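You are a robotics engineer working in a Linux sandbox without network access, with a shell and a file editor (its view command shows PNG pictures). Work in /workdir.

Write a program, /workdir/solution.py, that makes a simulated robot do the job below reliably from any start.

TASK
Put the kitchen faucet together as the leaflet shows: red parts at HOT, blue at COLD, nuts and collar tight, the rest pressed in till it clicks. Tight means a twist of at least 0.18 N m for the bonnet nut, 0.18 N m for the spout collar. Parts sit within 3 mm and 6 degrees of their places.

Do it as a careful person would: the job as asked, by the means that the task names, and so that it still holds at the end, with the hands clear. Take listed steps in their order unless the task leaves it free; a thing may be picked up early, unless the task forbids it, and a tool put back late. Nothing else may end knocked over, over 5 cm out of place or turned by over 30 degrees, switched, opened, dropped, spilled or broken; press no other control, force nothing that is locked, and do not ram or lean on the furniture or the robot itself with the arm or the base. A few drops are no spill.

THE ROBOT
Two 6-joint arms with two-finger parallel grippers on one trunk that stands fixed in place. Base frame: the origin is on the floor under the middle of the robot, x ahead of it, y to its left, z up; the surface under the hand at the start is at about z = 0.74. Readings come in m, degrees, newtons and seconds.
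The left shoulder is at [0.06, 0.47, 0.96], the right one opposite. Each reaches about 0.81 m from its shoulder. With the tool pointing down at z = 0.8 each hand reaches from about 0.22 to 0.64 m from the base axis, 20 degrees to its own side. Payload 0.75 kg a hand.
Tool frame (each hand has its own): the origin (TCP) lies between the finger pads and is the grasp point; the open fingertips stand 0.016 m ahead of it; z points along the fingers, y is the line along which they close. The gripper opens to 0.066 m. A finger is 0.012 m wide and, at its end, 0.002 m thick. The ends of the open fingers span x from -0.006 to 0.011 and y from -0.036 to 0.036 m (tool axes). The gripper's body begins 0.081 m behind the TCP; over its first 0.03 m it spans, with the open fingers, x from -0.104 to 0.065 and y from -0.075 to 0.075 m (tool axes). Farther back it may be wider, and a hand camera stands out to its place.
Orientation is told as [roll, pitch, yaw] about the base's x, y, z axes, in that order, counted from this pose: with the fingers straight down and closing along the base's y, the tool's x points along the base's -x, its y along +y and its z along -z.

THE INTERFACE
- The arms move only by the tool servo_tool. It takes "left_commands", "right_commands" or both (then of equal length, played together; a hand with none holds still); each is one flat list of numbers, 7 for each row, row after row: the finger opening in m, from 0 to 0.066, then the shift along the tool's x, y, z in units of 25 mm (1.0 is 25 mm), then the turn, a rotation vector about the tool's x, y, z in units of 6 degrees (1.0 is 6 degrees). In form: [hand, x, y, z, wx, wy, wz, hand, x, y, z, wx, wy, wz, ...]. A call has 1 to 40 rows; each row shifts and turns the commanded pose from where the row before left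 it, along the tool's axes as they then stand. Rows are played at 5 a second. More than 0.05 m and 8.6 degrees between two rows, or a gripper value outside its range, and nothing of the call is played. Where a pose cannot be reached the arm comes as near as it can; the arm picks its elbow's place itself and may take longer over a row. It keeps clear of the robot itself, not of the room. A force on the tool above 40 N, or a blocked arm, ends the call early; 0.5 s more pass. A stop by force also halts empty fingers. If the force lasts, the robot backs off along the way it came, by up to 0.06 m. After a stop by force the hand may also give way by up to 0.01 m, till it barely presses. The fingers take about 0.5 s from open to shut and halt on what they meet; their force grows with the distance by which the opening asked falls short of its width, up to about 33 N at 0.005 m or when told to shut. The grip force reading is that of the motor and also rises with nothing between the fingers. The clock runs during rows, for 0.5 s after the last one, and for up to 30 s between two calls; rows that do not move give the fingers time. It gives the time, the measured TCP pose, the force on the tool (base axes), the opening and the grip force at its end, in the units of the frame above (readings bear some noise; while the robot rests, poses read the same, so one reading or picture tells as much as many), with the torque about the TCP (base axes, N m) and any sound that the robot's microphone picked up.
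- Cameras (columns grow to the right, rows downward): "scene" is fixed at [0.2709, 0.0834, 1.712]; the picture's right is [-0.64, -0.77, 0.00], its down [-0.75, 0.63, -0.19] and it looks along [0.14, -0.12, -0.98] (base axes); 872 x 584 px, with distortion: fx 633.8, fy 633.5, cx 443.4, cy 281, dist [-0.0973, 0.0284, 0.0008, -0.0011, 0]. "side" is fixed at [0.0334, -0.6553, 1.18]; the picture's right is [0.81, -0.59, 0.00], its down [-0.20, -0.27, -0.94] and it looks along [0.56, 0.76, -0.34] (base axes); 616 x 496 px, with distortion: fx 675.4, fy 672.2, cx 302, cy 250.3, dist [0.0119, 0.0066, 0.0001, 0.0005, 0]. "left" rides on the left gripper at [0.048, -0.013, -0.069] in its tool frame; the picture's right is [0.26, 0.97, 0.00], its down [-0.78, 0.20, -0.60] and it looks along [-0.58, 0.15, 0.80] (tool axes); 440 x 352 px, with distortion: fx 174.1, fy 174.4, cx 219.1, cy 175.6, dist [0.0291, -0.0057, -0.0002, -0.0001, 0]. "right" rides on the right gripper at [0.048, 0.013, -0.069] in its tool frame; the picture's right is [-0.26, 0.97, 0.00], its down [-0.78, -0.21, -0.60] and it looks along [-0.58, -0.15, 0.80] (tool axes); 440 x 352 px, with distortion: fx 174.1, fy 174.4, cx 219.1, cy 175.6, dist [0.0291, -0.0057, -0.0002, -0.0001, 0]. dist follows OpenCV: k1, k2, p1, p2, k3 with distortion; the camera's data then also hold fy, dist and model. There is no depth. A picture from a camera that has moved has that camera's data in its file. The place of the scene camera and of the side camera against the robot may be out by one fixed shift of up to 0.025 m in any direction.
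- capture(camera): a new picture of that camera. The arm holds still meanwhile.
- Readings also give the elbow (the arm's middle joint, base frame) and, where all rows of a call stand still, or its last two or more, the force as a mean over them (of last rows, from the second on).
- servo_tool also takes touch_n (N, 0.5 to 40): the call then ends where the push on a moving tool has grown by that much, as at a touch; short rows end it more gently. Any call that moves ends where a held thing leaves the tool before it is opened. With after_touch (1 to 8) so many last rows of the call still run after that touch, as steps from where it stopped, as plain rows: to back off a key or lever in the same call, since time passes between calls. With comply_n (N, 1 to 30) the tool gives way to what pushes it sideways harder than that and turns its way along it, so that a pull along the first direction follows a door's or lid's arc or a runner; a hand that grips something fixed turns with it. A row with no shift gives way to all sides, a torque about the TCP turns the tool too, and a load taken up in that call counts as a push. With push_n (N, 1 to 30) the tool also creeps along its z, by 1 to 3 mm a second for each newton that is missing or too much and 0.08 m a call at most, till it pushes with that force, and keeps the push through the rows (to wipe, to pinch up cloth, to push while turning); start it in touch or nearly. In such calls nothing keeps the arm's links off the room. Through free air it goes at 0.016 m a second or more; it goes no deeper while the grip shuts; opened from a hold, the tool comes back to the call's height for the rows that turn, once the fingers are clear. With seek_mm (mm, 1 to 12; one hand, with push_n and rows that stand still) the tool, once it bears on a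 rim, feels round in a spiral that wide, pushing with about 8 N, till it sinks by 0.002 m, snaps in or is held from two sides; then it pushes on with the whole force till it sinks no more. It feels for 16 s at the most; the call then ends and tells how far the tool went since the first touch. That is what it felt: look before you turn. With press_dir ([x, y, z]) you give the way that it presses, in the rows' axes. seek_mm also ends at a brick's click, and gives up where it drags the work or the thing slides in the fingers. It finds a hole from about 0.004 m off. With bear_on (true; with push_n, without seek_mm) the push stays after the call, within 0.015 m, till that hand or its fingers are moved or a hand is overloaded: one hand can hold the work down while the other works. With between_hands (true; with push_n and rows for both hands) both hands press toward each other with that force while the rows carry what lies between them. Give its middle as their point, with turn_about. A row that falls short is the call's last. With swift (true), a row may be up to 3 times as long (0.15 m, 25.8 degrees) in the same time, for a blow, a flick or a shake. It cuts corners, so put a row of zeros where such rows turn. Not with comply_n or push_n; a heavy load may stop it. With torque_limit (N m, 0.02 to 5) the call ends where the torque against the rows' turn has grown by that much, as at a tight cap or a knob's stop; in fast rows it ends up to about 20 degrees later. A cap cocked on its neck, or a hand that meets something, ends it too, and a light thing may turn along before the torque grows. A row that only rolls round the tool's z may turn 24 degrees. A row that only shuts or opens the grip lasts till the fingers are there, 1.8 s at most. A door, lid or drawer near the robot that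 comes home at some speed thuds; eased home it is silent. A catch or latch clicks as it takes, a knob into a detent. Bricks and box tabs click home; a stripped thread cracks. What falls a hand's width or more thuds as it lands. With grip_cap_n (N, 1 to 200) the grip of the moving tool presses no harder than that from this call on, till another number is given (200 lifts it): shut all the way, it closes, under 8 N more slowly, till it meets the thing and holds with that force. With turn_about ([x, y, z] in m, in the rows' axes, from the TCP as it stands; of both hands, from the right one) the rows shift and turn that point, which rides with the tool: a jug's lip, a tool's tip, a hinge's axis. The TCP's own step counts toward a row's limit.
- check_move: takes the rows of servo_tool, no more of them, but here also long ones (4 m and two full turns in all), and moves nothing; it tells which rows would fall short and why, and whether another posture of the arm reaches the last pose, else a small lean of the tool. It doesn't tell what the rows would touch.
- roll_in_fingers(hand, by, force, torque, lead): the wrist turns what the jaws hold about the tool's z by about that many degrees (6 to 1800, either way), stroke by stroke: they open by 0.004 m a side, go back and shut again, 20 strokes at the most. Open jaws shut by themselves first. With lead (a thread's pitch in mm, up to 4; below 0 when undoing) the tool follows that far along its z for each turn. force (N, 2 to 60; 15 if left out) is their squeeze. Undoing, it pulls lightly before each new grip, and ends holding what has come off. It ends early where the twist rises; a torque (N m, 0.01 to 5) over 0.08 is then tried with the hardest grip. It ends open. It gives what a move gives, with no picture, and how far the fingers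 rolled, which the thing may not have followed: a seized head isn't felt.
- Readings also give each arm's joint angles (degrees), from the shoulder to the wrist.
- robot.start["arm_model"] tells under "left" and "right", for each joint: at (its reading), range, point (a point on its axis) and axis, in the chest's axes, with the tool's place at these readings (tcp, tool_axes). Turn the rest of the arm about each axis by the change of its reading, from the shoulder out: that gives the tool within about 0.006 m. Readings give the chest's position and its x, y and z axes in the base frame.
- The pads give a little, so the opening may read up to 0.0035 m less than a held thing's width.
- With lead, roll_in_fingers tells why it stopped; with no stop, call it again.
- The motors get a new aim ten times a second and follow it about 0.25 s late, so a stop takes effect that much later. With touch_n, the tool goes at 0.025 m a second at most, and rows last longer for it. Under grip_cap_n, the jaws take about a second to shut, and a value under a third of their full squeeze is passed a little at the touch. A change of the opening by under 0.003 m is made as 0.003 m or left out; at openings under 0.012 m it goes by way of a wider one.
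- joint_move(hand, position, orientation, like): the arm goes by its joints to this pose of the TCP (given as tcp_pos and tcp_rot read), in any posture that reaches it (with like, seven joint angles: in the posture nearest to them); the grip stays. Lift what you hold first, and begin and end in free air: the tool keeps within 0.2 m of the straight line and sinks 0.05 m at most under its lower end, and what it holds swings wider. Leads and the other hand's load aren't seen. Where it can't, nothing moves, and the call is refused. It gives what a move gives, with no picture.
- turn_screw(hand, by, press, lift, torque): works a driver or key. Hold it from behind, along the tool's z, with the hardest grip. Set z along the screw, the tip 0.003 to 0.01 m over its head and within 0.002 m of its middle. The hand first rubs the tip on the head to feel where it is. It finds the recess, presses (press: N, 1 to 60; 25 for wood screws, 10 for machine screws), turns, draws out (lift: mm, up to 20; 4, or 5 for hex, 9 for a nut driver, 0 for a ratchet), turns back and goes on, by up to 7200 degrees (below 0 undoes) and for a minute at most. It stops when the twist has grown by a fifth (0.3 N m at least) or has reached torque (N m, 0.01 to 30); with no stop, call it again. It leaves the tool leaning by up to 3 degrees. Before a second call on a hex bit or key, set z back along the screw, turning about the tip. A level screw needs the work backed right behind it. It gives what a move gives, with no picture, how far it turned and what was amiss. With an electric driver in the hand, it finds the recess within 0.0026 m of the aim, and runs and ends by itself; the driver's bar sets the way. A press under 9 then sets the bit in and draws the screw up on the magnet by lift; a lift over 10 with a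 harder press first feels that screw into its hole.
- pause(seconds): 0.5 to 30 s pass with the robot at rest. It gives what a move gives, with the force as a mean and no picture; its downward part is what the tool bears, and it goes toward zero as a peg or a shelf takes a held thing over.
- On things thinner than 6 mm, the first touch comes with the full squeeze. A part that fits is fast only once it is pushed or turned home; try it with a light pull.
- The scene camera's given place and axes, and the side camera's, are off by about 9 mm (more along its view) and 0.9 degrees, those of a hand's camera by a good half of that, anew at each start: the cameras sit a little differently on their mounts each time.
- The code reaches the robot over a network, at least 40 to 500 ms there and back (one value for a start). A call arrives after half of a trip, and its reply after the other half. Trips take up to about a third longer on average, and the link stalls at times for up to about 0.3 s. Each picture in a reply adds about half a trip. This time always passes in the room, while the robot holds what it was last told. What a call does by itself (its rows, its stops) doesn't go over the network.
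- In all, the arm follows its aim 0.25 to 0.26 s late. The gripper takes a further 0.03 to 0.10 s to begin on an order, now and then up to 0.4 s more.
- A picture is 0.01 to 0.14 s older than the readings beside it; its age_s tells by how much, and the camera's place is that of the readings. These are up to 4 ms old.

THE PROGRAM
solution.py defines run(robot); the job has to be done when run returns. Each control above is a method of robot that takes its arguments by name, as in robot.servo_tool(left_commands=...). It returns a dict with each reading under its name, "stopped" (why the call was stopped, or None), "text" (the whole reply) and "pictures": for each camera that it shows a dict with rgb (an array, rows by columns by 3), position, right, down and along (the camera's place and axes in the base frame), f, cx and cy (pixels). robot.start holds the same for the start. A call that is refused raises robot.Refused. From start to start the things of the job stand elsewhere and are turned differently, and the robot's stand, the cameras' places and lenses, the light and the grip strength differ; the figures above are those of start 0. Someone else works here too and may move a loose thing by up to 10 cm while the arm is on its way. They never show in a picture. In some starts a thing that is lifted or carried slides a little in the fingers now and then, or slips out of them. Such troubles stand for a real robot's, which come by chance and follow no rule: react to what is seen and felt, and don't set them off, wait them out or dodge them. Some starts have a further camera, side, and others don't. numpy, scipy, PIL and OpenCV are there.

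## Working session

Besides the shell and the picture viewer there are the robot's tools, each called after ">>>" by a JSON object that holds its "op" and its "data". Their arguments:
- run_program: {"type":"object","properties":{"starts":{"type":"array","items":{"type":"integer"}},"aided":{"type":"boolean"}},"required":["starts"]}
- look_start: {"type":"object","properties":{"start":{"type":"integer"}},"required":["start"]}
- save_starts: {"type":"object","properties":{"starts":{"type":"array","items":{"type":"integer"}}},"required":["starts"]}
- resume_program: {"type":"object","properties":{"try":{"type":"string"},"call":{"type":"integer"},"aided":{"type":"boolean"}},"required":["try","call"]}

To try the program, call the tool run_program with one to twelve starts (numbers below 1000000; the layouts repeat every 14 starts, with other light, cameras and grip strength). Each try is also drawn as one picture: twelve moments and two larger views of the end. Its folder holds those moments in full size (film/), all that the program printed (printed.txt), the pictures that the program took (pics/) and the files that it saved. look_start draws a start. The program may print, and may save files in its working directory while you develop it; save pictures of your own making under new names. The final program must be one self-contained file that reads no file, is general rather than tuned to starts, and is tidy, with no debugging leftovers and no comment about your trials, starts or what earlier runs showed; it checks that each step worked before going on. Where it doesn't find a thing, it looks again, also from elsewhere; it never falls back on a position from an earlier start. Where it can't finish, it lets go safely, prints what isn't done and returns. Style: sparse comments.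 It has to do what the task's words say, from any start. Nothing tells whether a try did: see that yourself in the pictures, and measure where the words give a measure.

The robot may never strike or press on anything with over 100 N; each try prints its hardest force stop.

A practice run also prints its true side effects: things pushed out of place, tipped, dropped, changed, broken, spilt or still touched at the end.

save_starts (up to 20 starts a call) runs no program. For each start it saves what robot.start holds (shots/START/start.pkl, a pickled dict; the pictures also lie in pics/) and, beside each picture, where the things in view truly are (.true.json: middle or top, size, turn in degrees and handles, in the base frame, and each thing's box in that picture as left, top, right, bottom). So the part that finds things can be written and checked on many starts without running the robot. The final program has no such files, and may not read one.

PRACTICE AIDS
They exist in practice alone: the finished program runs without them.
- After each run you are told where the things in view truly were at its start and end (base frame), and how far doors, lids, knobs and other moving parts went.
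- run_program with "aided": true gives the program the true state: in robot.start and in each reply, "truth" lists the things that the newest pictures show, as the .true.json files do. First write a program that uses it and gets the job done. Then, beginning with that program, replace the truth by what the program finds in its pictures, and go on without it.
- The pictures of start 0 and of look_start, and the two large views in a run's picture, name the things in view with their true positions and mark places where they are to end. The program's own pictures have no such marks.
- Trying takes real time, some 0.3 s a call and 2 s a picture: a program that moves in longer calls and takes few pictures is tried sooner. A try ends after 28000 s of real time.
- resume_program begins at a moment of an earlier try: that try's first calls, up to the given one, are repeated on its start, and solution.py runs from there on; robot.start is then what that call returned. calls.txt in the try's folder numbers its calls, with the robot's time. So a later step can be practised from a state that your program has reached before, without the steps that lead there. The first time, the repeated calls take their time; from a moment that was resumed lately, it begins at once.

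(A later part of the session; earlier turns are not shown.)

```bash
cd /workdir; cat src/c_models.py; cat src/a_geom.py
```

```text
# ---------------------------------------------------------------- shapes

TABLE, SLAB, DECK, PORT_TOP = .74, .7908, .8098, .835
SLAB_BOX = np.array([(-.0643, -.159, 0), (.0643, .159, SLAB)])
BENCH, SHELF = ((-.27, -.35), (.12, .34)), np.array([.03, .36])
HOT, MIDDLE, COLD = (np.array([0, y, 0.]) for y in (.1016, 0, -.1016))
PORTS = [(HOT, 13.95 * MM, 10.13 * MM), (MIDDLE, 15.45 * MM, 12.2 * MM), (COLD, 13.95 * MM, 10.13 * MM)]


def rectangle(x0, x1, y0, y1, z):
    corners = np.array([(x0, y0, z), (x1, y0, z), (x1, y1, z), (x0, y1, z)])
    for a, b in zip(corners, np.roll(corners, 1, 0)):
        yield a, b, (a + b) / 2 - corners.mean(0)


def faucet_body(eye):
    pieces = []
    for a, b, out in rectangle(*SLAB_BOX.T[:2].ravel(), SLAB):
        drop = .02 * UP * ((eye - a) @ out > 0)
        pieces.append(segment(a - drop, b - drop, out / 20 - drop, GREY, 5 * MM))
    for s, kind in ((1, RED), (-1, BLUE)):
        pieces += [segment(*side, kind, 2.5 * MM) for side in rectangle(-.05875, -.03673, s * .0766, s * .1266, SLAB)]
    for centre, outer, bore in PORTS:
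        top = centre + PORT_TOP * UP
        rim = ring(top, outer, BRASS)
        rim[3][rim[2] @ (eye - top) > outer] = ANY
        pieces += [rim, ring(top, bore, ANY)] + flanks(centre, outer, DECK + .003, PORT_TOP - .002, eye, BRASS)
    edges = joined(pieces)
    hidden = behind_box(edges[0], eye, (-.031, -.135, SLAB), (.031, .135, DECK + MM))
    for centre, outer, _ in PORTS:
        hidden |= behind_cylinder(edges[0], eye, centre, outer - .4 * MM, SLAB, PORT_TOP - .4 * MM)
    return [e[~hidden] for e in edges]


def finger_section(width, side, back):
    """Corners of a finger's cross-section, so many mm behind its tip."""
    front, rear = 8.33 + .2 * back, -1.5 - .359 * back
    inner, outer = (side * (width / 2 / MM + y) for y in (.101 * back, 1.71 + .448 * back))
    return np.c_[[front, front, rear, rear], [inner, outer, outer, inner], np.full(4, 15.8 - back)] * MM


def fingers(width):
    def model(eye):
        pieces = []
        for side in (1, -1):
            tip, near, far = (finger_section(width, side, back) for back in (0, 22, 45))
            faces = side * np.cross(near - tip, np.roll(tip, -1, 0) - tip)
            faces /= norm(faces, axis=1)[:, None]
            seen = ((eye - tip) * faces).sum(1) > 0
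            for i in range(4):
                if seen[i] != seen[i - 1]:
                    pieces.append(segment(tip[i], (near if i in (1, 2) else far)[i], faces[i] + faces[i - 1], DARK, 1.5 * MM))
                if seen[i]:
                    pieces.append(segment(tip[i], tip[(i + 1) % 4], UP, DARK))
        return joined(pieces)
    return model


def gripper_hulls(width):
    for side in (1, -1):
        yield np.r_[finger_section(width, side, 0), finger_section(width, side, 72)]
        yield np.array([(x, side * (width / 2 + y), z) for x in (-.03, .021)
                        for y, z in ((.008, -.036), (.026, -.036), (.036, -.05), (.036, -.075), (.01, -.075))])
    yield np.array(list(itertools.product((-.1, .0), (-.075, .075), (-.069, -.072))))


def grid(low, high, step):
    return np.array(list(itertools.product(*(np.linspace(a, b, int((b - a) / step) + 2) for a, b in zip(low, high)))))


GRIPPER_BODY = np.concatenate([grid(*box) for box in (
    ((-30, -76, -105), (26, 76, -80), 14), ((-116, -26, -137), (-60, 26, -96), 14), ((-60, -16, -135), (-30, 16, -105), 17),
    ((26, -27, -92), (66, 27, -62), 14), ((-35, -35, -230), (35, 35, -105), 24))]) * MM


def gripper_points(width):
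    blades = [finger_section(width, side, back) for side in (1, -1) for back in (0, 4, 9, 15, 22, 30, 40, 50)]
    knuckle = grid((-.03, width / 2 + .008, -.075), (.021, width / 2 + .032, -.042), .018)
    return np.concatenate([GRIPPER_BODY, knuckle, knuckle * [1, -1, 1], *blades, *((b + np.roll(b, 1, 0)) / 2 for b in blades)])


def outside(excess):
    """Signed distance from a box, given how far a point exceeds it along each axis."""
    return norm(np.maximum(excess, 0), axis=-1) + np.minimum(excess.max(-1), 0)


def box_distance(P, low, high):
    return outside(np.maximum(np.array(low) - P, P - high))


def cylinder_distance(P, r, z0, z1):
    return outside(np.c_[norm(P[:, :2], axis=1) - r, np.maximum(z0 - P[:, 2], P[:, 2] - z1)])


NEAR, ROUND, FAR = 1, 0, -1


class Part:
    """A round part, in mm from its foot: solids (radius, from, to), rims (radius, height, kind, side)
    and walls (radius, from, to, kind)."""

    period, tilt, rest = 0., 0., np.eye(4)

    def __init__(self, name, solids, rims, walls=()):
        self.name, self.solids = name, np.array(solids) * MM
        self.rims = [(r * MM, z * MM, kind, side) for r, z, kind, side in rims]
        self.walls = [(r * MM, z0 * MM, z1 * MM, kind) for r, z0, z1, kind in walls]
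        self.radius, _, self.height = self.solids.max(0)
        self.points = np.concatenate(self.hulls())

    def pieces(self, eye):
        for r, z, kind, side in self.rims:
            rim = ring(z * UP, r, kind, 16 + 2 * int(r / MM))
            yield [e[side * (rim[2] @ eye - r) >= 0] for e in rim]
        for r, z0, z1, kind in self.walls:
            yield from flanks(np.zeros(3), r, z0, z1, eye, kind)
        yield from self.limbs(eye)

    def limbs(self, eye):
        return []

    def hides(self, P, eye):
        return np.any([behind_cylinder(P, eye, np.zeros(3), r - .5 * MM, z0 + .3 * MM, z1 - 1.5 * MM) for r, z0, z1 in self.solids], 0)

    def hulls(self):
        return [np.r_[ring(z0 * UP, r, 0, 12)[0], ring(z1 * UP, r, 0, 12)[0]] for r, z0, z1 in self.solids]

    def distance(self, P):
        return np.min([cylinder_distance(P, *solid) for solid in self.solids], 0)

    def __call__(self, eye):
        edges = joined(self.pieces(eye))
        seen = ~self.hides(edges[0], eye)
        return [e[seen] for e in edges]


class Handle(Part):
    period = np.pi / 2
    balls = [23.7 * MM * heading(a) + 22 * MM * UP for a in np.arange(4) * np.pi / 2]

    def limbs(self, eye):
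        for ball in self.balls:
            out = ball * [1, 1, 0] / norm(ball[:2])
            across = np.cross(out, eye - ball) / norm(np.cross(out, eye - ball))
            for side in (across, -across):
                yield segment(ball - .012 * out + .0028 * side, ball - .005 * out + .0028 * side, side, GREY, 1.5 * MM)
            along = np.cross(eye - ball, across) / norm(eye - ball)
            a = np.radians(np.arange(-120, 121, 24))[:, None]
            rim = np.cos(a) * along + np.sin(a) * across
            yield ball + .0048 * rim, np.cos(a) * across - np.sin(a) * along, rim, np.full(len(a), GREY)

    def hulls(self):
        cube = np.array(list(itertools.product((-.005, .005), repeat=3)))
        return super().hulls() + [np.r_[ball + cube, ball * [0, 0, 1] + cube] for ball in self.balls]

    def distance(self, P):
        return np.minimum(super().distance(P), cylinder_distance(P, .029, .017, .027))


class Spout(Part):
    """The gooseneck, with its outlet toward -x."""

    period, tube, seal, bend, shoulder, outlet = 2 * np.pi, .0089, .0203, .055, .1515, np.array([-.11, 0, 0])

    def __init__(self, name, lowest):
        a = np.linspace(0, np.pi, 50)[:, None]
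        rise = np.arange(lowest, self.shoulder, .003)[:, None]
        self.line = np.r_[rise * UP, self.bend * (np.cos(a) - 1) * [1, 0, 0] + (self.shoulder + self.bend * np.sin(a)) * UP,
                          self.outlet + np.arange(.148, .131, -.003)[:, None] * UP]
        super().__init__(name, [(8.9, 0, 217)], [])

    def pieces(self, eye):
        along = np.gradient(self.line, axis=0)
        along /= norm(along, axis=1)[:, None]
        toward = eye - self.line
        toward -= along * (toward * along).sum(1)[:, None]
        far = norm(toward, axis=1)[:, None]
        k = np.minimum(self.tube / far, .9)
        for side in (1, -1):
            out = (side * np.cross(along, toward) * np.sqrt(1 - k * k) + k * toward) / far
            yield self.line + self.tube * out, along, out, np.full(len(out), ANY)
        yield from flanks(self.outlet, .0108, .114, .129, eye, ANY)

    def slip(self, pic, T):
        """How far up from a pose, in the camera's frame, the upper O-ring puts the spout. Unseen, it's below the picture."""
        z = np.arange(-.03, .05, .0005)
        near = np.array([heading(bearing(inv(T)[:3, 3]) + a) for a in span(.6, .3)])
        X = apply(T, self.tube * near[:, None] + z[:, None] * UP)
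        u = pic.pixels(X)
        shown, light = pic.shows(X, u)[2], np.log(pic.sample(u).mean((0, 2)) + 10)
        step = (np.roll(light, -2) - np.roll(light, 2)) * shown
        edges = z[2:-2][(step > np.maximum(np.roll(step, -1), .3))[2:-2] & (step >= np.roll(step, 1))[2:-2]]
        return (edges.max() if len(edges) else z[shown.argmax()] - .005) - self.seal

    def hides(self, P, eye):
        return np.zeros(len(P), bool)

    def hulls(self):
        line = np.r_[np.zeros((1, 3)), self.line[::5], [self.outlet + .122 * UP]]
        ball = np.r_[np.eye(3), -np.eye(3)] * .011
        return [np.r_[a + ball, b + ball] for a, b in zip(line, line[1:])]

    def distance(self, P):
        x, z = P[:, 0] + self.bend, P[:, 2] - self.shoulder
        legs = np.minimum(np.hypot(x - self.bend, np.maximum(-P[:, 2], 0)), np.hypot(x + self.bend, np.maximum(.122 - P[:, 2], 0)))
        return np.hypot(np.where(z > 0, np.hypot(x, z) - self.bend, legs), P[:, 1]) - .011


class Stance:
    """A way in which a part can lie on the table. Rest is its pose over the place where it lies."""

    def __init__(self, shape, kinds, tilt):
        self.shape, self.kinds, self.tilt, self.period = shape, kinds, tilt * DEG, 2 * np.pi * (tilt % 180 > 0)
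        R = expm([0, self.tilt, 0]) @ expm(UP * shape.period / 2)
        x, _, z = R @ shape.points.T
        self.rest = pose([-(x.min() + x.max()) / 2, 0, -z.min()], R)

    def __call__(self, eye):
        eye, pieces = apply(inv(self.rest), eye), []
        for (r, z0, z1), kind in zip(self.shape.solids, self.kinds):
            pieces += flanks(np.zeros(3), r, z0, z1, eye, kind)
            for z, end in ((z0, -UP), (z1, UP)):
                P, tangent, out, kinds = ring(z * UP, r, kind, 16 + 2 * int(r / MM))
                pieces.append([e[(out @ eye > r) | ((eye - z * UP) @ end > 0)] for e in (P, tangent, out + end, kinds)])
        edges = joined([*pieces, *self.shape.limbs(eye)])
        edges[3][self.shape.hides(edges[0], 2 * edges[0] - eye)] = ANY
        seen = ~self.shape.hides(edges[0], eye)
        return placed(self.rest, [e[seen] for e in edges])


class Board:
    """A wooden block that parts come in."""

    period, tilt, rest = 2 * np.pi, 0., np.eye(4)

    def __init__(self, name, low, high):
        self.name, self.low, self.high = name, np.array(low) * MM, np.array(high) * MM

    def distance(self, P):
        return box_distance(P, self.low, self.high)

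    def __call__(self, eye):
        return joined(segment(*side, ANY, 5 * MM) for side in rectangle(*np.c_[self.low, self.high][:2].ravel(), self.high[2]))


def cartridge(name, colour):
    return Part(name, [(10, 0, 25), (12.45, 25, 28), (8.2, 28, 40), (3.9, 40, 56)],
                [(3.25, 56, ANY, ROUND), (8, 38.4, colour, FAR), (8.2, 28, colour, NEAR), (3.9, 40, ANY, NEAR),
                 (12.45, 28, ANY, ROUND), (12.45, 25, ANY, NEAR)],
                [(3.9, 41, 55, ANY), (8.2, 29, 38, colour), (10, 15, 24, ANY)])


def button(name, colour):
    return Part(name, [(3.5, 0, 5), (9.1, 5, 14)], [(9, 14, colour, FAR), (9, 5, colour, NEAR)], [(9.1, 6, 13, colour)])


RED_CARTRIDGE, BLUE_CARTRIDGE = cartridge("red cartridge", RED), cartridge("blue cartridge", BLUE)
RED_BUTTON, BLUE_BUTTON = button("red button", RED), button("blue button", BLUE)
NUT = Part("bonnet nut", [(17, 16, 18.2), (18.9, 0, 16)],
           [(17, 18.2, ANY, ROUND), (8.55, 16.8, ANY, ROUND), (18.9, 1.2, BRASS, NEAR)], [(18.9, 2, 15, BRASS)])
COLLAR = Part("spout collar", [(18.5, 23, 25.1), (20.4, 0, 23)], [(18.45, 25.1, GREY, ROUND), (9.72, 23.95, ANY, ROUND)])
HANDLE = Handle("cross handle", [(14.3, 0, 2), (11, 2, 32.1)], [(11, 32.1, GREY, ROUND), (4.5, 31.3, ANY, ROUND)])
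BUSHING = Part("spout bushing", [(12, 0, 20), (13.6, 20, 29)],
               [(13.5, 29, WHITE, FAR), (13.3, 29, ANY, NEAR), (9.1, 29, DARK, ROUND), (13.6, 20, ANY, NEAR)], [(13.6, 21, 28, ANY)])
SPOUT, BARE_SPOUT = Spout("spout", .05), Spout("spout", .003)
SPOUT_BOARD, CARTRIDGE_BOARD = Board("spout board", (-95, -36, 0), (95, 36, 44)), Board("cartridge board", (-102, -40, 0), (102, 40, 18))

# How many there are of each shape, the holes in the boards that parts come in (mm), and where to look first for the others.
STOCK = [(CARTRIDGE_BOARD, 1), (SPOUT_BOARD, 1), (SPOUT, 1), (NUT, 2), (COLLAR, 1), (HANDLE, 2),
         (BUSHING, 1), (RED_CARTRIDGE, 1), (BLUE_CARTRIDGE, 1), (RED_BUTTON, 1), (BLUE_BUTTON, 1)]
HOLES = {SPOUT: (SPOUT_BOARD, (75, 18, 2)), BUSHING: (SPOUT_BOARD, (-76, -16, 24)),
         RED_CARTRIDGE: (CARTRIDGE_BOARD, (-72, 0, 4)), BLUE_CARTRIDGE: (CARTRIDGE_BOARD, (-17, 0, 4)),
         RED_BUTTON: (CARTRIDGE_BOARD, (33, 0, 13)), BLUE_BUTTON: (CARTRIDGE_BOARD, (78, 0, 13))}
ZONES = {CARTRIDGE_BOARD: ((-.2, .15), (.11, .34)), SPOUT_BOARD: ((-.14, -.33), (.11, -.14)), HANDLE: ((-.27, -.35), (-.04, .34))}
STANCES = {shape: [Stance(shape, kinds, tilt) for tilt in tilts] for shape, kinds, tilts in (
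    (BUSHING, (GREY, GREY), (0, 85, 180)), (RED_CARTRIDGE, (ANY, ANY, RED, ANY), (0, 84)), (BLUE_CARTRIDGE, (ANY, ANY, BLUE, ANY), (0, 84)),
    (RED_BUTTON, (RED, RED), (0, 41, 90, 180)), (BLUE_BUTTON, (BLUE, BLUE), (0, 41, 90, 180)))}
STANCES[HANDLE] = [HANDLE, Stance(HANDLE, (GREY, GREY), 56)]
import contextlib
import copy
import itertools

import cv2
import numpy as np
from numpy.linalg import inv, norm, solve
from scipy.sparse.csgraph import dijkstra
from scipy.spatial.transform import Rotation

MM, DEG = 1e-3, np.pi / 180
UP = np.array([0., 0., 1.])
DOWNWARD = np.diag([-1., 1., -1.])


# ---------------------------------------------------------------- geometry

def expm(v):
    return cv2.Rodrigues(np.asarray(v, float))[0]


def logm(R):
    return Rotation.from_matrix(R).as_rotvec()


def pose(p=(0, 0, 0), R=np.eye(3)):
    T = np.eye(4)
    T[:3, :3], T[:3, 3] = R, p
    return T


def twist(v):
    return pose(v[:3], expm(v[3:]))


def untwist(T):
    return np.r_[T[:3, 3], logm(T[:3, :3])]


def upright(p, yaw=0.):
    return pose(p, expm(UP * yaw))


def apply(T, P):
    return np.asarray(P) @ T[:3, :3].T + T[:3, 3]


def adjoint(T):
    """Carries a small twist from T's own frame to the outer one."""
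    R = T[:3, :3]
    return np.block([[R, np.cross(T[:3, 3], R.T).T], [np.zeros((3, 3)), R]])


def nearest_rotation(columns):
    u, _, v = np.linalg.svd(np.array(columns, float).T)
    return u @ v


def spread(mm, deg):
    """Covariance of a pose from its standard deviations."""
    return np.diag(np.r_[np.ones(3) * mm * MM, np.ones(3) * deg * DEG] ** 2)


def wrap(a, period=2 * np.pi):
    return (a + period / 2) % period - period / 2


def first(items):
    return items[0]


def heading(a):
    return np.array([np.cos(a), np.sin(a), 0.])


def bearing(d):
    return np.arctan2(d[1], d[0])


def yaw_of(T):
    return np.arctan2(T[1, 0] - T[0, 1], T[0, 0] + T[1, 1])


def hand_pose(p, azimuth, lean=0.):
    """Tool pose with the fingers down, leaning toward the azimuth."""
    return pose(p, expm(UP * azimuth) @ expm([0, -lean, 0]) @ DOWNWARD)
```

```bash
cd /workdir; cat devjob.py; cat dev.py; cat prep.py; cat o.sh; cat lib.py; cat ed.py
```

```text
from dev import *
import json,functools
from PIL import Image
NAMES={'red valve cartridge':RED_CARTRIDGE,'blue valve cartridge':BLUE_CARTRIDGE,'red index button':RED_BUTTON,'blue index button':BLUE_BUTTON,'bonnet nut':NUT,'spout collar':COLLAR,'cross handle':HANDLE,'spout bushing':BUSHING,'spout board':SPOUT_BOARD,'cartridge board':CARTRIDGE_BOARD,'gooseneck spout':SPOUT}
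class DevStop(Exception): pass
G=dict(job=None,rb=None,B=None,pics=[],depth=0)
def true_base(arms):
    l,r=[apply(pose(a.errors[:3])@a.base,a.points[1]) for a in arms]; d=l-r
    return upright((l+r)/2*[1,1,0],np.arctan2(d[1],d[0])-np.pi/2)@pose([-.06,0,0])
def f1(x): return '['+' '.join(f'{v:.1f}' for v in np.ravel(x))+']'
def yawof(T): return np.degrees(logm(T[:3,:3])[2])
def tiltof(T): return np.degrees(np.arccos(np.clip(T[2,2],-1,1)))
def tru(shape,p):
    rb=G['rb']; B=G['B'] if G['B'] is not None else true_base(G['job'].arms)
    c=[t for t in rb.truth or [] if NAMES.get(t['name']) is shape]
    if not c: return ''
    pos=lambda t:apply(B@upright([*t['centre'][:2],t['foot_top_z'][0]],(t['yaw']+90)*DEG),[.0565*(shape is SPOUT),0,0])
    t=min(c,key=lambda t:norm(pos(t)-p))
    return f"| true-est {f1((pos(t)-p)*1000)} yaw {t['yaw']+90:.0f} tilt {t['tilt']}"
def log(*a): rb=G['rb']; say(rb.n,f't{rb.time:.0f}',*a)
def state(a): return f"{a.side[0]} F{f1(a.force)} Mz {a.torque[2]:.2f} w {a.width*1000:.1f}"
def partstate(a):
    T=a.tool@a.held; port=min((HOT,MIDDLE,COLD),key=lambda c:norm((T[:3,3]-c)[:2]))+PORT_TOP*UP
    return f"foot{f1((T[:3,3]-port)*1000)} tilt{f1(np.degrees(T[:2,2]))}"+(f" yaw {yawof(T):.1f}" if a.thing.shape.period else '')
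def hook(cls,name,after=None,before=None):
    f=getattr(cls,name)
    @functools.wraps(f)
    def g(*a,**k):
        if G['rb'] is None: return f(*a,**k)
        c=before(*a,**k) if before else None
        r=f(*a,**k)
        if after: after(r,c,*a,**k)
        return r
    setattr(cls,name,g)
def note(pic,L):
    if G['pics']: G['pics'][-1]['L']+=L
def a_look(pic,c,a): G['pics'].append(dict(n=G['rb'].n,side=a.side,T=pic.T,eye=a.eye,w=a.width,L=[],tag='',q=a.q,held=a.held if a.thing else None)); 
hook(Arm,'look',a_look)
def a_reg(ok,T0,a,pic,model=None):
    P=next(P for P in G['pics'][::-1] if P['q'] is pic.q or (P['q']==pic.q).all()); P['T']=pic.T; P['ok']=ok; G['reg']='reg'+(f1((untwist(inv(T0)@pic.T)*S6)[:3]) if ok else '-')
hook(Arm,'register',a_reg,lambda a,pic,model=None:pic.T)
def shname(s): return next(k for k,v in SHAPES.items() if v is s)
def mark(tag,*L):
    P=G['pics'][-1]; P['tag']=tag; P['L']+=[(shname(s),T) for s,T in L]
_fu=fit_upright
def b_loc(job,a,th,wide=False): G['fits']=[]; return th.T
def a_loc(d,T0,job,a,th,wide=False):
    f=min(G['fits'],key=lambda f:norm(f.T@th.stance.rest-th.T)); mark('locate',(th.shape,th.T))
    log('  locate',G['reg'],f'q {f.quality:.2f} s {f.support:.0f} alt',f1([10*g.quality for g in G['fits'] if norm(g.T-f.T)>.004 and g.quality>.25]),'d',f1((untwist(inv(T0)@th.T)*S6)[[0,1,5]]),tru(th.shape,th.p))
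import lib
def fit_upright_logged(*a):
    f=_fu(*a); G.setdefault('fits',[]).append(f); return f
lib.__dict__['fit_upright']=fit_upright_logged
hook(Job,'locate',a_loc,b_loc)
def a_insp(f,h0,job,a,w=None):
    T=a.tool@a.held
    for P in G['pics'][-1-bool(w):]: P['tag']='inspect'; P['L'].append((shname(BARE_SPOUT if a.thing.shape is SPOUT else a.thing.shape),T))
    log('  inspect'+'-SLID'*bool(norm((inv(G['g0'])@a.gripped)[:2,2:])>1e-6),G['reg'],f'q {f.quality:.2f} s {f.support:.0f} d',f1((np.r_[apply(a.held,RECIPES[a.thing.shape].grip*UP)-apply(h0,RECIPES[a.thing.shape].grip*UP),logm(a.held[:3,:3]@h0[:3,:3].T)])*S6),f'w {a.width*1000:.1f}',partstate(a),tru(a.thing.shape,T[:3,3]))
hook(Job,'inspect',a_insp,lambda job,a,w=None:(G.__setitem__('g0',a.gripped),a.held)[1])
hook(Arm,'seek',lambda r,c,a:log('   SEEK',str(G['rb'].log[-2][-1]['stopped'])[30:70],state(a),partstate(a),a.sounds))
def a_find(path,t0,rm):
    if len(rm.nodes)>2 or not path: log('  way',rm.arm.side[0],len(path),'rows',len(rm.nodes),'nodes',len(rm.edges),'edges',f'{time.process_time()-t0:.1f}s','toll',f'{rm.toll(path).max():.1f}' if path else '-')
hook(Roadmap,'find',a_find,lambda rm:time.process_time())
_search=search
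def search_logged(*a,**k):
    G['last_fit']=f=_search(*a,**k); return f
lib.__dict__['search']=search_logged
def a_check(r,c,job,a,th,port): mark('check',(th.shape,G['last_fit'].T)); log('  CHECK',th.shape.name,G['reg'],f'rise {(r if r is not None else np.nan)*1000:.1f} q {G["last_fit"].quality:.2f} yaw {yawof(th.T):.1f}',tru(th.shape,port+UP*(PORT_TOP+RECIPES[th.shape].home)))
hook(Job,'check',a_check)
def b_pick(job,a,th,g):
    T=th.T@g; log(' pick',a.side,th.shape.name,f1(th.p*1000),f'az {np.degrees(np.arctan2(-T[1,1]*0-T[0,1],T[1,1])):.0f} lean {np.degrees(np.arccos(-T[2,2])):.0f} strain {job.room.strain(a,[T],gripper_points(RECIPES[th.shape].opening),th):.1f}')
hook(Job,'pick',None,b_pick)
hook(Arm,'jump',None,lambda a,q:log('   STOP',str(a.reply['stopped'])[:110],a.reply.get('heard') or '') if a.reply.get('stopped') and 'sank' not in str(a.reply['stopped']) else None)
hook(Job,'set_down',lambda r,c,job,a,s,st:log(' set down'),lambda job,a,s,st:log(' set_down',f1(s*1000),'tilt',round(st.tilt/DEG)))
hook(Job,'berth',lambda r,c,*a,**k:G.__setitem__('berth',r))
hook(Job,'strokes',lambda r,c,*a:log('  strokes',r[0].side,np.degrees(r[1]).round(),np.degrees(r[2][[0,-1]]).round()))
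lib.__dict__['print']=lambda *a:log('TROUBLE',*[str(x)[:200] for x in a]) if G['rb'] else print(*a)
def a_follow(r,c,a,path,load=None,tip=None,**k):
    if load is not None and a.thing and norm((a.tool@a.held)[:2,3]*[1,0])<.01 and abs((a.tool@a.held)[1,3])<.12: log(f'   push {norm(a.load):.0f}',state(a),partstate(a),a.reply.get('heard') or '')
    elif load is not None and not a.thing and a.opening==0: G.setdefault('mz',[]).append(f"{a.torque[2]*100:.0f}"+(a.reply.get('heard') or '')); G['last']=state(a)
    elif G.get('mz'): log('   stroke',' '.join(G.pop('mz')),G['last'])
    elif a.reply.get('heard'): log('   heard',a.reply['heard'])
hook(Arm,'follow',a_follow)
hook(Arm,'follow',lambda r,c,a,path,load=None,tip=None,**k:G.setdefault('moves',[]).append(dict(n=G['rb'].n,side=a.side,q0=c[0],aim0=c[1],goal=path[-1],prev=path[-2] if len(path)>1 else c[0],rows=len(path),aim=a.aim,q=a.q,rub=a.rub,heft=a.heft(a.q),load=load is not None,held=a.thing.shape.name if a.thing else '',w=a.width)),lambda a,*x,**k:(a.q,a.aim))
hook(Arm,'grip',lambda r,c,a,o,**k:log('  grip',state(a),a.squeeze,a.reply.get('heard') or '') if o==0 and k.get('grip_cap_n')==200 else None)
def a_stock(r,c,room,pics):
    job=G['job']; rb=G['rb']
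    log('stock',len(pics),'pics:',', '.join(f"{t.shape.name} {f1(t.p*1000)}"+(f" TILT {t.stance.tilt/DEG:.0f}" if t.stance.tilt else '') for t in room.things if t.state!=FITTED))
    if G['B'] is not None and rb.truth:
        seen={(t['name'],tuple(t['centre'][:2])):t for l in rb.log[-36:] for t in l[-1].get('truth') or []}
        log('TRUTH',', '.join(f"{t['name']} {f1(apply(G['B'],t['centre'])*1000)} t{t['tilt']}" for t in seen.values() if t['name'] in NAMES))
        G['stocks']=G.get('stocks',0)+1
        if G['stocks']>4: G['stocks']=0; raise DevStop('dev: enough surveys')
    if G['B'] is None and rb.truth:
        B=true_base(job.arms); seen={(t['name'],tuple(t['centre'][:2])):t for l in rb.log[-40:] for t in l[-1].get('truth') or []}; P=[];Q=[]
        for t in seen.values():
            sh=NAMES.get(t['name'])
            for th in room.things:
                if th.shape is sh and isinstance(sh,Part) and sh is not SPOUT and norm((apply(B,t['centre'])-th.p)[:2])<.02: P.append(t['centre'][:2]); Q.append(th.p[:2])
        P,Q=np.array(P),np.array(Q); z=lambda X:(X-X.mean(0))@[1,1j]; ang=np.angle((z(Q)*z(P).conj()).sum()); R=expm(UP*ang); G['B']=pose(np.r_[Q.mean(0),0]-R@np.r_[P.mean(0),0],R); log('B',f1(G['B'][:3,3]*1000),np.degrees(ang).round(1))
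hook(Room,'take_stock',a_stock)
def save(name):
    job=G['job']; rb=G['rb']
    P(open(f'ck_{name}.pkl','wb')).dump((rb.n,[{k:v for k,v in a.__dict__.items() if k!='robot'} for a in job.arms],dict(room=job.room,done=job.done,B=G['B'],rest={k:v for k,v in job.__dict__.items() if k not in('arms','room','done','arm','faults','robot')})))
def b_build(job,shape,port): G['stocks']=0; save(job.done); log('STEP',job.done,shape.name,f'cpu {time.process_time():.0f}')
def load(path,rb):
    arms,ex=restore(path,rb); job=Job.__new__(Job); job.__dict__.update(ex.get('rest',{})); job.arm=None; job.robot=rb; job.arms,job.room,job.done=arms,ex['room'],ex['done']; G['B']=ex['B']
    job.faults=(Trouble,getattr(rb,'Refused',Trouble)); job.__dict__.setdefault('surveys',1)
    for a in arms:
        a.__dict__.setdefault('failures',[])
        if isinstance(a.sightings,list): a.sightings={tuple(q):(s,w) for q,s,w in a.sightings}
    for t in job.room.things: t.__dict__.setdefault('state',FITTED if t.__dict__.get('fitted') else LOOSE); t.__dict__.setdefault('home',False); t.__dict__.setdefault('doubtful',False); t.__dict__.setdefault('stance',t.shape)
    return job
def final():
    rb=G['rb']
    if not rb.truth: return
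    T={}
    for c in('scene','left','right'):
        for t in rb.capture(camera=c).get('truth') or []: T[t['name'],tuple(t['centre'])]=t
    rb.truth=list(T.values()); bad=[]
    for sh,port in STEPS:
        s=tru(sh,port+UP*(PORT_TOP+RECIPES[sh].home)); say('FINAL',sh.name,s)
def dump():
    pickle.dump(G.pop('moves',[]),open('moves.pkl','wb')); pickle.dump(G['pics'],open('pics.pkl','wb')); pickle.dump([(n,name,{a:b for a,b in k.items() if not a.endswith('commands')},r) for n,name,k,r in G['rb'].log],open('log.pkl','wb'))
def driver(ck=None,upto=len(STEPS),only=None,prep=None):
    def run(robot):
        rb=Proxy(robot); LOG[0]=None; G.update(rb=rb,B=None,pics=[]); t0=time.process_time()
        try:
            if ck:
                job=G['job']=load(ck,rb)
                for a in job.arms: a.read(robot.start) if a.side+'_tcp_pos' in robot.start else None
            else:
                job=G['job']=Job(rb); job.begin()
            try:
                for i in range(job.done,upto):
                    if prep: prep(job,i)
                    if only is None or i in only: b_build(job,*STEPS[i]); job.persist(STEPS[i][0].name,job.build,*STEPS[i])
                    job.done+=1
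                save(job.done)
            except (Trouble,robot.Refused,DevStop) as t: log('GAVE UP',t); print('GAVE UP',t)
            job.leave(); final(); log('END done',job.done,f'cpu {time.process_time()-t0:.0f}'); print('done',job.done)
        except Exception: say(traceback.format_exc()); print(traceback.format_exc()[-500:])
        finally: dump()
    return run
def picture(run,d):
    f=d['file']; j=json.load(open(f+'.json')); j=j.get('camera',j); j['rgb']=np.array(Image.open(f+'.png').convert('RGB')); p=Picture(j); p.T=d['T']
    for h in gripper_hulls(d['w']): p.cover(apply(inv(d['eye']),h))
    return p

def pictures(run):
    import glob
    D=pickle.load(open(f'/workdir/runs/{run}/pics.pkl','rb'))
    F=sorted((f[:-5] for f in glob.glob(f'/workdir/runs/{run}/pics/*.json') if f.endswith(('left.json','right.json')) and not os.path.basename(f).startswith('000')),key=lambda f:int(os.path.basename(f).split('_')[0]))
    if not glob.glob(f'/workdir/runs/{run}/pics/000*'): F=F[1:]
    for d,f in zip(D,F): d['file']=f; assert f.endswith(d['side']),(d['n'],f)
    return D

def shift(job,shape,spot,k=0):
    th=[t for t in job.room.things if t.shape is shape and t.state==LOOSE][k]; spot=np.array([*spot,TABLE])
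    s,arm,grasp=job.plan(th,spot,shape); log('DEV shift',shape.name,s)
    if arm and job.pick(arm,th,grasp): job.set_down(arm,spot,shape)
hook(Job,'tamp',lambda r,c,job,th,port:log('  tamped',r),lambda job,th,port:log(' TAMP'))
hook(Descent,'push',lambda r,c,d,z,force=0:None if d.arm.thing else log(f'   tamp {force}',state(d.arm),f'level {d.level*1000:.1f}',d.arm.sounds))
hook(Job,'overhead',lambda r,c,job:(G.setdefault('scenes',[]).append((G['rb'].n,r.T if r else None)),None if r else log('  no overhead')))
def a_exam(r,c,job,th):
    for P in G['pics'][c:]: P['tag']='examine'; P['L'].append((shname(th.stance),th.T@inv(th.stance.rest)))
    log('  EXAMINE',th.shape.name,len(G['pics'])-c,'views -> tilt',round(th.stance.tilt/DEG),f1(th.p*1000),tru(th.shape,th.p))
hook(Job,'examine',a_exam,lambda job,th:len(G['pics']))
from lib import *
import os,traceback
class Proxy:
    def __init__(s,robot): s._r=robot; s.start=robot.start; s.Refused=robot.Refused; s.n=0; s.log=[]; s.truth=robot.start.get('truth'); s.time=0
    def __getattr__(s,name):
        def f(**k):
            s.n+=1
            r=getattr(s._r,name)(**k)
            if r.get('truth'): s.truth=r['truth']
            s.time=r.get('time',s.time)
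            s.log.append((s.n,name,k,{a:b for a,b in r.items() if a not in('pictures',)}))
            return r
        return f
LOG=[None]
def say(*a):
    if LOG[0] is None: LOG[0]=open('out.txt','w')
    print(*a,file=LOG[0],flush=True)
def extras(r): return {k:str(v)[:110] for k,v in r.items() if not k.startswith(('left_','right_','chest','text','truth','pictures','time','stops so','stopped in')) and 'joints allow' not in k and v is not None}
def show(a,tag='',goal=None):
    T=a.tool; say(a.robot.n,f't{a.robot.time:.0f}',tag,a.side[0],'p',(T[:3,3]*1000).round(1) if goal is None else (a.miss(goal)*S6).round(1),'F',a.force.round(1),'M',a.torque.round(2),'w',round(a.width*1000,1),a.squeeze,'lag',np.degrees(a.q-a.aim).round(1),extras(a.reply) or '')
SHAPES={k:v for k,v in globals().items() if isinstance(v,(Part,Board))}
SHAPES.update({f'{k}{s.tilt/DEG:.0f}':s for k,v in list(SHAPES.items()) for s in STANCES.get(v,[]) if s is not v})
SHAPES['HELD_SPOUT']=BARE_SPOUT
class P(pickle.Pickler):
    def persistent_id(s,o): return next((k for k,v in SHAPES.items() if v is o),None)
class U(pickle.Unpickler):
    def persistent_load(s,k): return SHAPES[k]
    def find_class(s,m,n):
        if n in('Proxy','Robot') or m=='__main__': return type('Stub',(),{})
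        return super().find_class(m,n)
def checkpoint(name,arms,**extra):
    rb=arms[0].robot
    P(open(f'ck_{name}.pkl','wb')).dump((rb.n,[{k:v for k,v in a.__dict__.items() if k!='robot'} for a in arms],extra)); say('CHECKPOINT',name,rb.n)
def restore(path,rb):
    n,ds,extra=U(open(path,'rb')).load(); rb.n=n; arms=[]
    for d in ds: a=Arm.__new__(Arm); a.__dict__.update(d); a.robot=rb; arms.append(a); a.__dict__.setdefault('load',np.zeros(6))
    return arms,extra
SHOTS=[]
def keep(pic,a,tag,**k): SHOTS.append(dict(tag=tag,side=a.side if a else None,pic=slim(pic),tool=a.tool if a else None,eye=a.eye if a else None,w=a.width if a else None,truth=a.robot.truth if a else None,**k))
def slim(pic): d=dict(pic.__dict__); d.pop('known',0); d['rgb']=d['rgb'].astype(np.float16); d['free']=d['free'].copy(); return d
def fat(d): p=Picture.__new__(Picture); p.__dict__.update(d); p.rgb=p.rgb.astype(np.float32); return p
def shots(run):
    S=pickle.load(open(f'/workdir/runs/{run}/shots.pkl','rb'))
    for s in S: s['pic']=fat(s['pic'])
    return S
def harness(f):
    def run(robot):
        rb=Proxy(robot); LOG[0]=None; SHOTS.clear()
        try: f(rb)
        except Exception: say(traceback.format_exc()); print(traceback.format_exc()[-600:])
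        finally: pickle.dump(SHOTS,open('shots.pkl','wb')); pickle.dump(rb.log,open('log.pkl','wb'))
    return run
from devjob import *
def under(job,i):
    if i==7: shift(job,HANDLE,(-.105,.005),0)
    if i==9:
        shift(job,BLUE_BUTTON,(-.09,-.01))
        for b in (RED_BUTTON,BLUE_BUTTON): RECIPES[b].grip=.009
def under6(job,i):
    if i==6:
        shift(job,HANDLE,(-.105,.005),0)
        G['stage']=Job.stage; Job.stage=lambda job,shape,port,later=():job.choose(shape,port)
    if i==7: Job.stage=G['stage']
d=$(ls -d runs/* | tail -1); [ -n "$2" ] && d=runs/$2; echo $d; sed 's/  */ /g; s/\[ /[/g; s/ \]/]/g' $d/out.txt | tail -n +${1:-1} | cut -c1-${W:-260}
import glob as _g
for _f in sorted(_g.glob('/workdir/src/*.py')): exec(compile(open(_f).read(),_f,'exec'))
import pickle,sys,time
from mont import mont
np.set_printoptions(precision=2,suppress=True,linewidth=190)
S6=np.r_[[1000]*3,[1/DEG]*3]
def overlay(pic,L,s=2,gamma=.7,crop=None,mask=True):
    """L: list of (T model->camera, model, colour)"""
    im=cv2.resize((255*(np.clip(pic.rgb[...,::-1],0,255)/255.)**gamma).astype(np.uint8),None,fx=s,fy=s,interpolation=cv2.INTER_CUBIC)
    if mask:
        cs=cv2.findContours(cv2.resize(1-pic.free,None,fx=s,fy=s,interpolation=cv2.INTER_NEAREST),cv2.RETR_LIST,cv2.CHAIN_APPROX_SIMPLE)[0]; cv2.drawContours(im,cs,-1,(255,128,0),1)
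    for T,model,col in L:
        E=model(inv(T)[:3,3]); u,n,ok=pic.project(T,E)
        for p in u[ok]: cv2.circle(im,tuple(np.round(((p+.5)*s-.5)*16).astype(int).tolist()),12,col,-1,cv2.LINE_AA,4)
    if crop is not None: im=im[crop[1]*s:crop[3]*s,crop[0]*s:crop[2]*s]
    return im
def sub(f,*pairs):
    s=open(f).read()
    for a,b in zip(pairs[::2],pairs[1::2]):
        assert s.count(a)==1,(f,a,s.count(a)); s=s.replace(a,b)
    open(f,'w').write(s)
def between(f,a,b,new):
    s=open(f).read(); assert s.count(a)==1,(a,s.count(a)); i=s.index(a); j=s.index(b,i+1) if b else len(s); open(f,'w').write(s[:i]+new+s[j:])
```

```bash
cd /workdir; cat src/d_arm.py; sed -n 86,100p src/a_geom.py
```

```text
# ---------------------------------------------------------------- one arm

class Trouble(Exception):
    """A step went wrong and may be tried again."""


class Lost(Trouble):
    """A thing isn't where it was taken to be."""


JOINTS = [0, 1, 3, 4, 5, 6]
OPEN, SHUT = .066, .003
PLATFORM = .15, .82  # front and top of the robot's own stand
PAD, WRIST = np.array([.0034, 0, .011]), np.array([0, 0, -.2])  # the middle of the grip and of the wrist, in the tool's frame
SAG = np.array([0, 1.19, .57, 0, .05, 0]) * DEG
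FRICTION = np.array([.25, .7, .38, .12, .08, .29]) * DEG
STIFFNESS = np.array([43, 262, 222, 75, 38, 10.4])
CALIBRATION_PRIOR = 1 / np.r_[.04, .04, .003, [2.5 * DEG] * 6, [6 * MM] * 3, [.5 * DEG] * 3] ** 2
VIEW_NOISE = spread(.35, .12)


def find_faucet(pic, model, cov):
    """The faucet's fit in a picture whose pose is known to within a covariance, or None."""
    cov, slab = adjoint(pic.T) @ cov @ adjoint(pic.T).T, adjoint(pose(SLAB * UP))
    doubt = np.sqrt(np.diag(inv(slab) @ cov @ inv(slab).T)[:3].max())
    fit, vague = Fit([(pic, pic.T)], model, np.eye(4), cov), doubt > 4 * MM
    if vague or fit.quality < .6:
        wide = span(np.clip(2 * doubt, .024, .12), .004)
        moves = lattice(wide, wide, [0], span((12 if vague else 4) * DEG, 2 * DEG))
        far = search([(pic, pic.T)], model, np.eye(4), cov + slab @ spread(6, 1) @ slab.T, moves, 5, 1.5, (9, 6, 4, 3, 2, 1.5, 1.5))
        if far.score > fit.score + (0 if vague else 20 + fit.score / 4):
            fit = far
    if fit.support > 40 and fit.quality > max(.52 - fit.support / 2000, .4):
        return fit


class Arm:
    """Moves one arm in the faucet's frame, calibrated by what its camera sees."""

    def __init__(self, robot, side):
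        self.robot, self.side, self.sign = robot, side, 1 if side == "left" else -1
        start, model = robot.start, robot.start["arm_model"][side]
        chest = pose(start["chest position"], nearest_rotation(start["chest axes"]))
        self.zero = np.radians(model["at"])[JOINTS]
        self.limits = np.radians(model["range"])[JOINTS] + np.array([3, -3]) * DEG
        self.points = apply(chest, np.array(model["point"])[JOINTS])
        axes = np.array(model["axis"])[JOINTS] @ chest[:3, :3].T
        self.axes = axes / norm(axes, axis=1)[:, None]
        self.rest = chest @ pose(model["tcp"], nearest_rotation(model["tool_axes"]))
        self.base, self.errors, self.sightings = pose([-.5, 0, 0]), np.zeros(15), {}
        self.cov, self.fix = np.diag(1 / CALIBRATION_PRIOR), np.eye(4)
        self.sounds, self.failures = [], []
        self.read(start)
        self.mount = inv(self.chain(self.q)[0]) @ Picture(start["pictures"][side]).T
        self.finger_fit = self.thing = self.held = self.gripped = None
        self.opening, self.sag, self.drift, self.rub = OPEN, SAG.copy(), np.zeros(6), np.zeros(6)
        self.aim, self.load = self.q - SAG, np.zeros(3)

    # Kinematics

    def chain(self, q):
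        """Tool pose and Jacobian in the base frame, as the motors reckon them."""
        T, points, axes = np.eye(4), [], []
        for point, axis, turn in zip(self.points, self.axes, q - self.zero):
            points.append(apply(T, point))
            axes.append(T[:3, :3] @ axis)
            R = expm(axis * turn)
            T = T @ pose(point - R @ point, R)
        T, axes = T @ self.rest, np.array(axes)
        return T, np.r_[np.cross(axes, T[:3, 3] - np.array(points)).T, axes.T]

    def forward(self, q):
        """True tool pose and Jacobian in the faucet's frame."""
        T, J = self.chain(q + self.errors[3:9])
        B = self.fix @ pose(self.errors[:3]) @ self.base
        return B @ T, np.kron(np.eye(2), B[:3, :3]) @ J

    @property
    def tool(self):
        return self.forward(self.q)[0]

    @property
    def eye(self):
        return self.mount @ twist(self.errors[9:])

    def azimuth(self, p):
        return bearing(p - apply(pose(self.errors[:3]) @ self.base, self.points[1]))

    def allows(self, q, spare=0):
        """Tells whether a posture keeps off the joints' ends, the singular postures and the robot's stand."""
        slack = min(*(q - self.limits[:, 0]), *(self.limits[:, 1] - q), q[2] - 17 * DEG, q[4] - 9 * DEG, 84 * DEG - abs(q[3]))
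        return slack > spare * 5 * DEG and outside(apply(self.chain(q)[0], GRIPPER_BODY)[:, ::2] - PLATFORM).min() > .039 + spare * .007

    def outline(self, q, body):
        """Where points that ride on the tool lie, and some round the forearm."""
        T, J = self.forward(q)
        inward = J[3:, 3] * np.sign(self.axes[3] @ (self.points[2] - self.points[4]))
        forearm = apply(T, WRIST) + np.arange(0, .24, .025)[:, None] * inward
        return np.concatenate([apply(T, body), *(forearm + .035 * d for d in np.r_[np.eye(3)[:2], -np.eye(3)])])

    def inverse(self, goal, seed=None):
        """Joint angles for a tool pose, or None if it's out of easy reach."""
        q = seed
        if seed is None:
            q = np.array([0, 25, 75, 0, 70, 0]) * DEG
            q[0] = self.azimuth(self.forward(q)[0][:3, 3]) - self.azimuth(goal[:3, 3])
            turn = self.forward(q)[0][:3, :3].T @ goal[:3, 1]
            q[5] = np.arctan2(turn[0], turn[1])
        for _ in range(25):
            T, J = self.forward(q)
            e = np.r_[goal[:3, 3] - T[:3, 3], logm(goal[:3, :3] @ T[:3, :3].T)]
            if abs(e).max() < 2e-5:
                q = wrap(q)
                return q if self.allows(q) else None
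            step = solve(J.T @ J + 1e-6 * np.eye(6), J.T @ e)
            q = q + step / max(1, abs(step).max() / .4)
        return None

    # Motion

    def read(self, reply):
        get = lambda name: np.array(reply[f"{self.side}_{name}"], float)
        q = np.radians(get("joint angles"))[JOINTS]
        T, J = self.chain(q)
        R = Rotation.from_euler("xyz", get("tcp_rot"), degrees=True).as_matrix() @ DOWNWARD
        e, w = np.r_[get("tcp_pos") - T[:3, 3], logm(R @ T[:3, :3].T)], np.repeat([100., 1.], 3)
        self.q = q + solve(J.T * w @ J + np.eye(6), J.T * w @ e)
        self.width, self.squeeze = float(get("width")), float(get("gripper_force"))
        self.force = self.base[:3, :3] @ get("mean force" if f"{self.side}_mean force" in reply else "force")
        self.torque = self.base[:3, :3] @ get("wrist_torque")
        self.reply = reply
        if reply.get("heard"):
            self.sounds.append(str(reply["heard"]))

    def heft(self, q):
        """Scales sag and friction, which at the shoulder grow with the reach."""
        lever = apply(self.chain(q)[0], [0, 0, -.13]) - self.points[1]
        return np.array([1, norm(lever[:2]) / .5, 1, 1, 1, 1])

    def play(self, aims, opening=None, rest=1, **options):
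        """Sends joint aims as rows of the tool's steps."""
        self.opening = self.opening if opening is None else float(np.clip(opening, 0, OPEN))
        rows, before = [], self.chain(self.aim)[0]
        for aim in [*aims, *[aims[-1] if len(aims) else self.aim] * rest]:
            after = self.chain(aim)[0]
            step = untwist(inv(before) @ after)
            n = int(max(norm(step[:3]) / .049, norm(step[3:]) / (8.4 * DEG))) + 1
            for i in range(n):
                shift = expm(-step[3:] * i / n) @ step[:3] / n
                rows.append(([self.opening, *(shift / .025), *(step[3:] / n / (6 * DEG))], aim))
            before = after
        for i in range(0, len(rows), 40):
            reply = self.servo([round(float(x), 6) for row, _ in rows[i:i + 40] for x in row], **options)
            self.aim = rows[i:i + 40][-1][1]
            if reply["stopped"] or any("out of reach" in key for key in reply):
                self.jump(self.q)
                raise Trouble(reply["stopped"] or f"the {self.side} hand fell short")

    def servo(self, numbers, **options):
        reply = self.robot.servo_tool(**{self.side + "_commands": numbers}, **options)
        self.read(reply)
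        return reply

    def seek(self):
        """Has the robot feel round for the hole under what the hand holds."""
        self.servo([self.opening, 0, 0, 0, 0, 0, 0] * 3, push_n=5, seek_mm=4, press_dir=(-self.tool[2, :3]).tolist())
        self.jump(self.q)

    def jump(self, q):
        """Goes straight to joint angles, which also pins down the command."""
        self.drift, self.rub, self.load = np.zeros(6), np.zeros(6), np.zeros(3)
        self.aim = q - self.sag * self.heft(q)
        T = self.chain(self.aim)[0]
        angles = Rotation.from_matrix(T[:3, :3] @ DOWNWARD).as_euler("xyz", degrees=True)
        self.read(self.robot.joint_move(hand=self.side, position=T[:3, 3].tolist(), orientation=angles.tolist(),
                                        like=np.insert(np.degrees(self.aim), 2, 0).tolist()))

    def follow(self, path, load=None, tip=PAD, **options):
        """Runs through joint angles, leading each joint by its sag and friction.

        In contact, the load is the force that a point of the tool is to end up exerting."""
        aims, last, before = [], self.q, self.load
        self.load = np.zeros(3) + (0 if load is None else load)
        path = list(path) + [path[-1]] * (int(norm(self.load - before) / 4) + 1 - len(path))
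        for i, q in enumerate(path):
            self.rub = np.clip(self.rub + (q - last) / (.04 * DEG), -1, 1)
            self.drift = self.drift * np.exp(-abs(q - last) / (3 * DEG))
            lead, heft = np.zeros(6), self.heft(q)
            if load is not None:
                T, J = self.forward(q)
                force = before + (self.load - before) * (i + 1) / len(path)
                lead = (adjoint(pose(-T[:3, :3] @ tip)) @ J)[:3].T @ force / STIFFNESS
                self.rub = np.where(abs(q - last) < .5 * DEG, np.clip(self.rub + lead / (.1 * DEG), -1, 1), self.rub)
            aims.append(q + (FRICTION * self.rub - self.sag) * heft - self.drift + lead)
            last = q
        self.play(aims, **options)
        if load is None:
            error = np.clip(self.q - self.aim + (FRICTION * self.rub - self.sag) * heft, -DEG, DEG)
            self.sag, self.drift = np.clip(self.sag + .2 * error / heft, SAG - .5 * DEG, SAG + .5 * DEG), .8 * error

    def reach(self, goal):
        q = self.inverse(goal)
        if q is None:
            raise Trouble(f"the {self.side} hand can't reach {goal[:3, 3].round(3)}")
        return q

    def swing(self, start, end, pace):
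        """Joint angles from one posture to another, eased at both ends, and how far along each is."""
        way = norm((self.forward(end)[0] - self.forward(start)[0])[:3, 3])
        s = np.linspace(0, 1, int(1.5 * max(way / pace, abs(end - start).max() / (8 * DEG))) + 2)[1:]
        s = s * s * (3 - 2 * s)
        return start + s[:, None] * (end - start), s

    def move(self, goal, pace, **options):
        """Goes to a tool pose in a straight line."""
        here, path = self.tool[:3, 3], []
        for guess, s in zip(*self.swing(self.q, self.reach(goal), pace)):
            q = self.inverse(pose(here + s * (goal[:3, 3] - here), self.forward(guess)[0][:3, :3]), guess)
            path.append(guess if q is None else q)
        self.follow(path, **options)

    def miss(self, goal, tip=PAD):
        """How far a point of the tool, and the tool's turn, fall short of a pose."""
        T = self.tool
        return np.r_[apply(goal, tip) - apply(T, tip), logm(goal[:3, :3] @ T[:3, :3].T)]

    def settle(self, goal, tip=PAD, within=.7 * MM, tries=4):
        """Creeps up on a pose, mostly with the big joints, which take finer steps."""
        weight = 1 / np.array([.2 * MM, .2 * MM, .6 * MM, .5 * DEG, .5 * DEG, DEG]) ** 2
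        for _ in range(tries):
            e = self.miss(goal, tip)
            if norm(e[:2]) < within and abs(e[2]) < 2 * within and norm(e[3:]) < DEG:
                return True
            T, J = self.forward(self.q)
            J = adjoint(pose(-T[:3, :3] @ tip)) @ J
            cost = 1 / (np.array([1, 1, 1, .5, .5, .7]) * DEG) ** 2
            for _ in range(2):
                step = solve(J.T * weight @ J + np.diag(cost), J.T * weight @ e)
                idle = abs(step) < np.array([.04, .07, .05, .3, .3, .4]) * DEG
                cost[idle] = 1e12
            self.follow([self.q + step * ~idle], rest=1)
        return False

    def grip(self, opening, **options):
        self.play([], opening, rest=3, **options)

    def fold(self):
        """Draws the hand in toward its shoulder, where it can swing freely."""
        azimuth = self.azimuth(self.tool[:3, 3])
        shoulder = apply(self.base, self.points[1]) * [1, 1, 0]
        self.jump(self.inverse(hand_pose(shoulder + .255 * heading(azimuth) + 1.04 * UP, azimuth)))

    # Sight

    def look(self):
        pic = Picture(self.robot.capture(camera=self.side)["pictures"][self.side])
        pic.T, pic.q = self.tool @ self.eye, self.q
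        for hull in gripper_hulls(self.width):
            pic.cover(apply(inv(self.eye), hull))
        return pic

    def find_fingers(self):
        """Places the camera against the open fingers."""
        pic = self.look()
        pic.free[:] = 1
        moves = lattice(span(.014, .002), span(.014, .002), span(.018, .002), [0])
        fit = search([(pic, self.mount)], fingers(self.width), np.eye(4), spread(4, .5), moves, 4, 1.5, (6, 4, 3, 2, 1.5, 1.5))
        if fit.quality < .7:
            return False
        eye = inv(fit.T) @ self.mount
        self.finger_fit = eye, inv(inv(adjoint(eye).T @ fit.info @ adjoint(eye) + np.eye(6)) + spread(.2, .15))
        self.calibrate()
        return True

    def camera_jacobian(self, q):
        T, J = self.forward(q)
        back = adjoint(inv(self.eye)) @ np.kron(np.eye(2), T[:3, :3].T)
        return T @ self.eye, np.c_[back[:, :3], back @ J, np.eye(6)]

    def calibrate(self):
        """Solves for the base's shift, the joints' offsets and the camera's mounting."""
        self.fix = np.eye(4)
        for _ in range(3):
            terms = []
            for q, (seen, weight) in self.sightings.items():
                camera, J = self.camera_jacobian(np.array(q))
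                terms.append((untwist(inv(seen) @ camera), J, weight))
            if self.finger_fit:
                terms.append((untwist(inv(self.finger_fit[0]) @ self.eye), np.eye(15)[9:], self.finger_fit[1]))
            step = np.zeros(15)
            for robust in (0, .1, .1, .1):
                A, b = np.diag(CALIBRATION_PRIOR), CALIBRATION_PRIOR * self.errors
                for e, J, W in terms:
                    left = e + J @ step
                    JW = J.T @ W / (1 + robust * left @ W @ left)
                    A, b = A + JW @ J, b + JW @ e
                step = -solve(A, b)
            self.errors, self.cov = self.errors + step, inv(A)
            if abs(step).max() < 5e-4:
                break

    def register(self, pic, model=faucet_body):
        """Refines the calibration, and the picture's pose, by the faucet in it."""
        pic.T, J = self.camera_jacobian(pic.q)
        fit = find_faucet(pic, model, 2 * J @ self.cov @ J.T + 8 * VIEW_NOISE)
        if not fit:
            return False
        seen = inv(fit.T) @ pic.T
        weight = inv(inv(adjoint(seen).T @ fit.info @ adjoint(seen) + np.eye(6)) + VIEW_NOISE)
        self.sightings[tuple(pic.q)] = seen, weight
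        self.calibrate()
        camera = self.camera_jacobian(pic.q)[0]
        pic.T = camera @ twist(VIEW_NOISE @ weight @ untwist(inv(camera) @ seen))
        self.fix = pic.T @ inv(camera)
        return True
    return pose(p, expm(UP * azimuth) @ expm([0, -lean, 0]) @ DOWNWARD)
```

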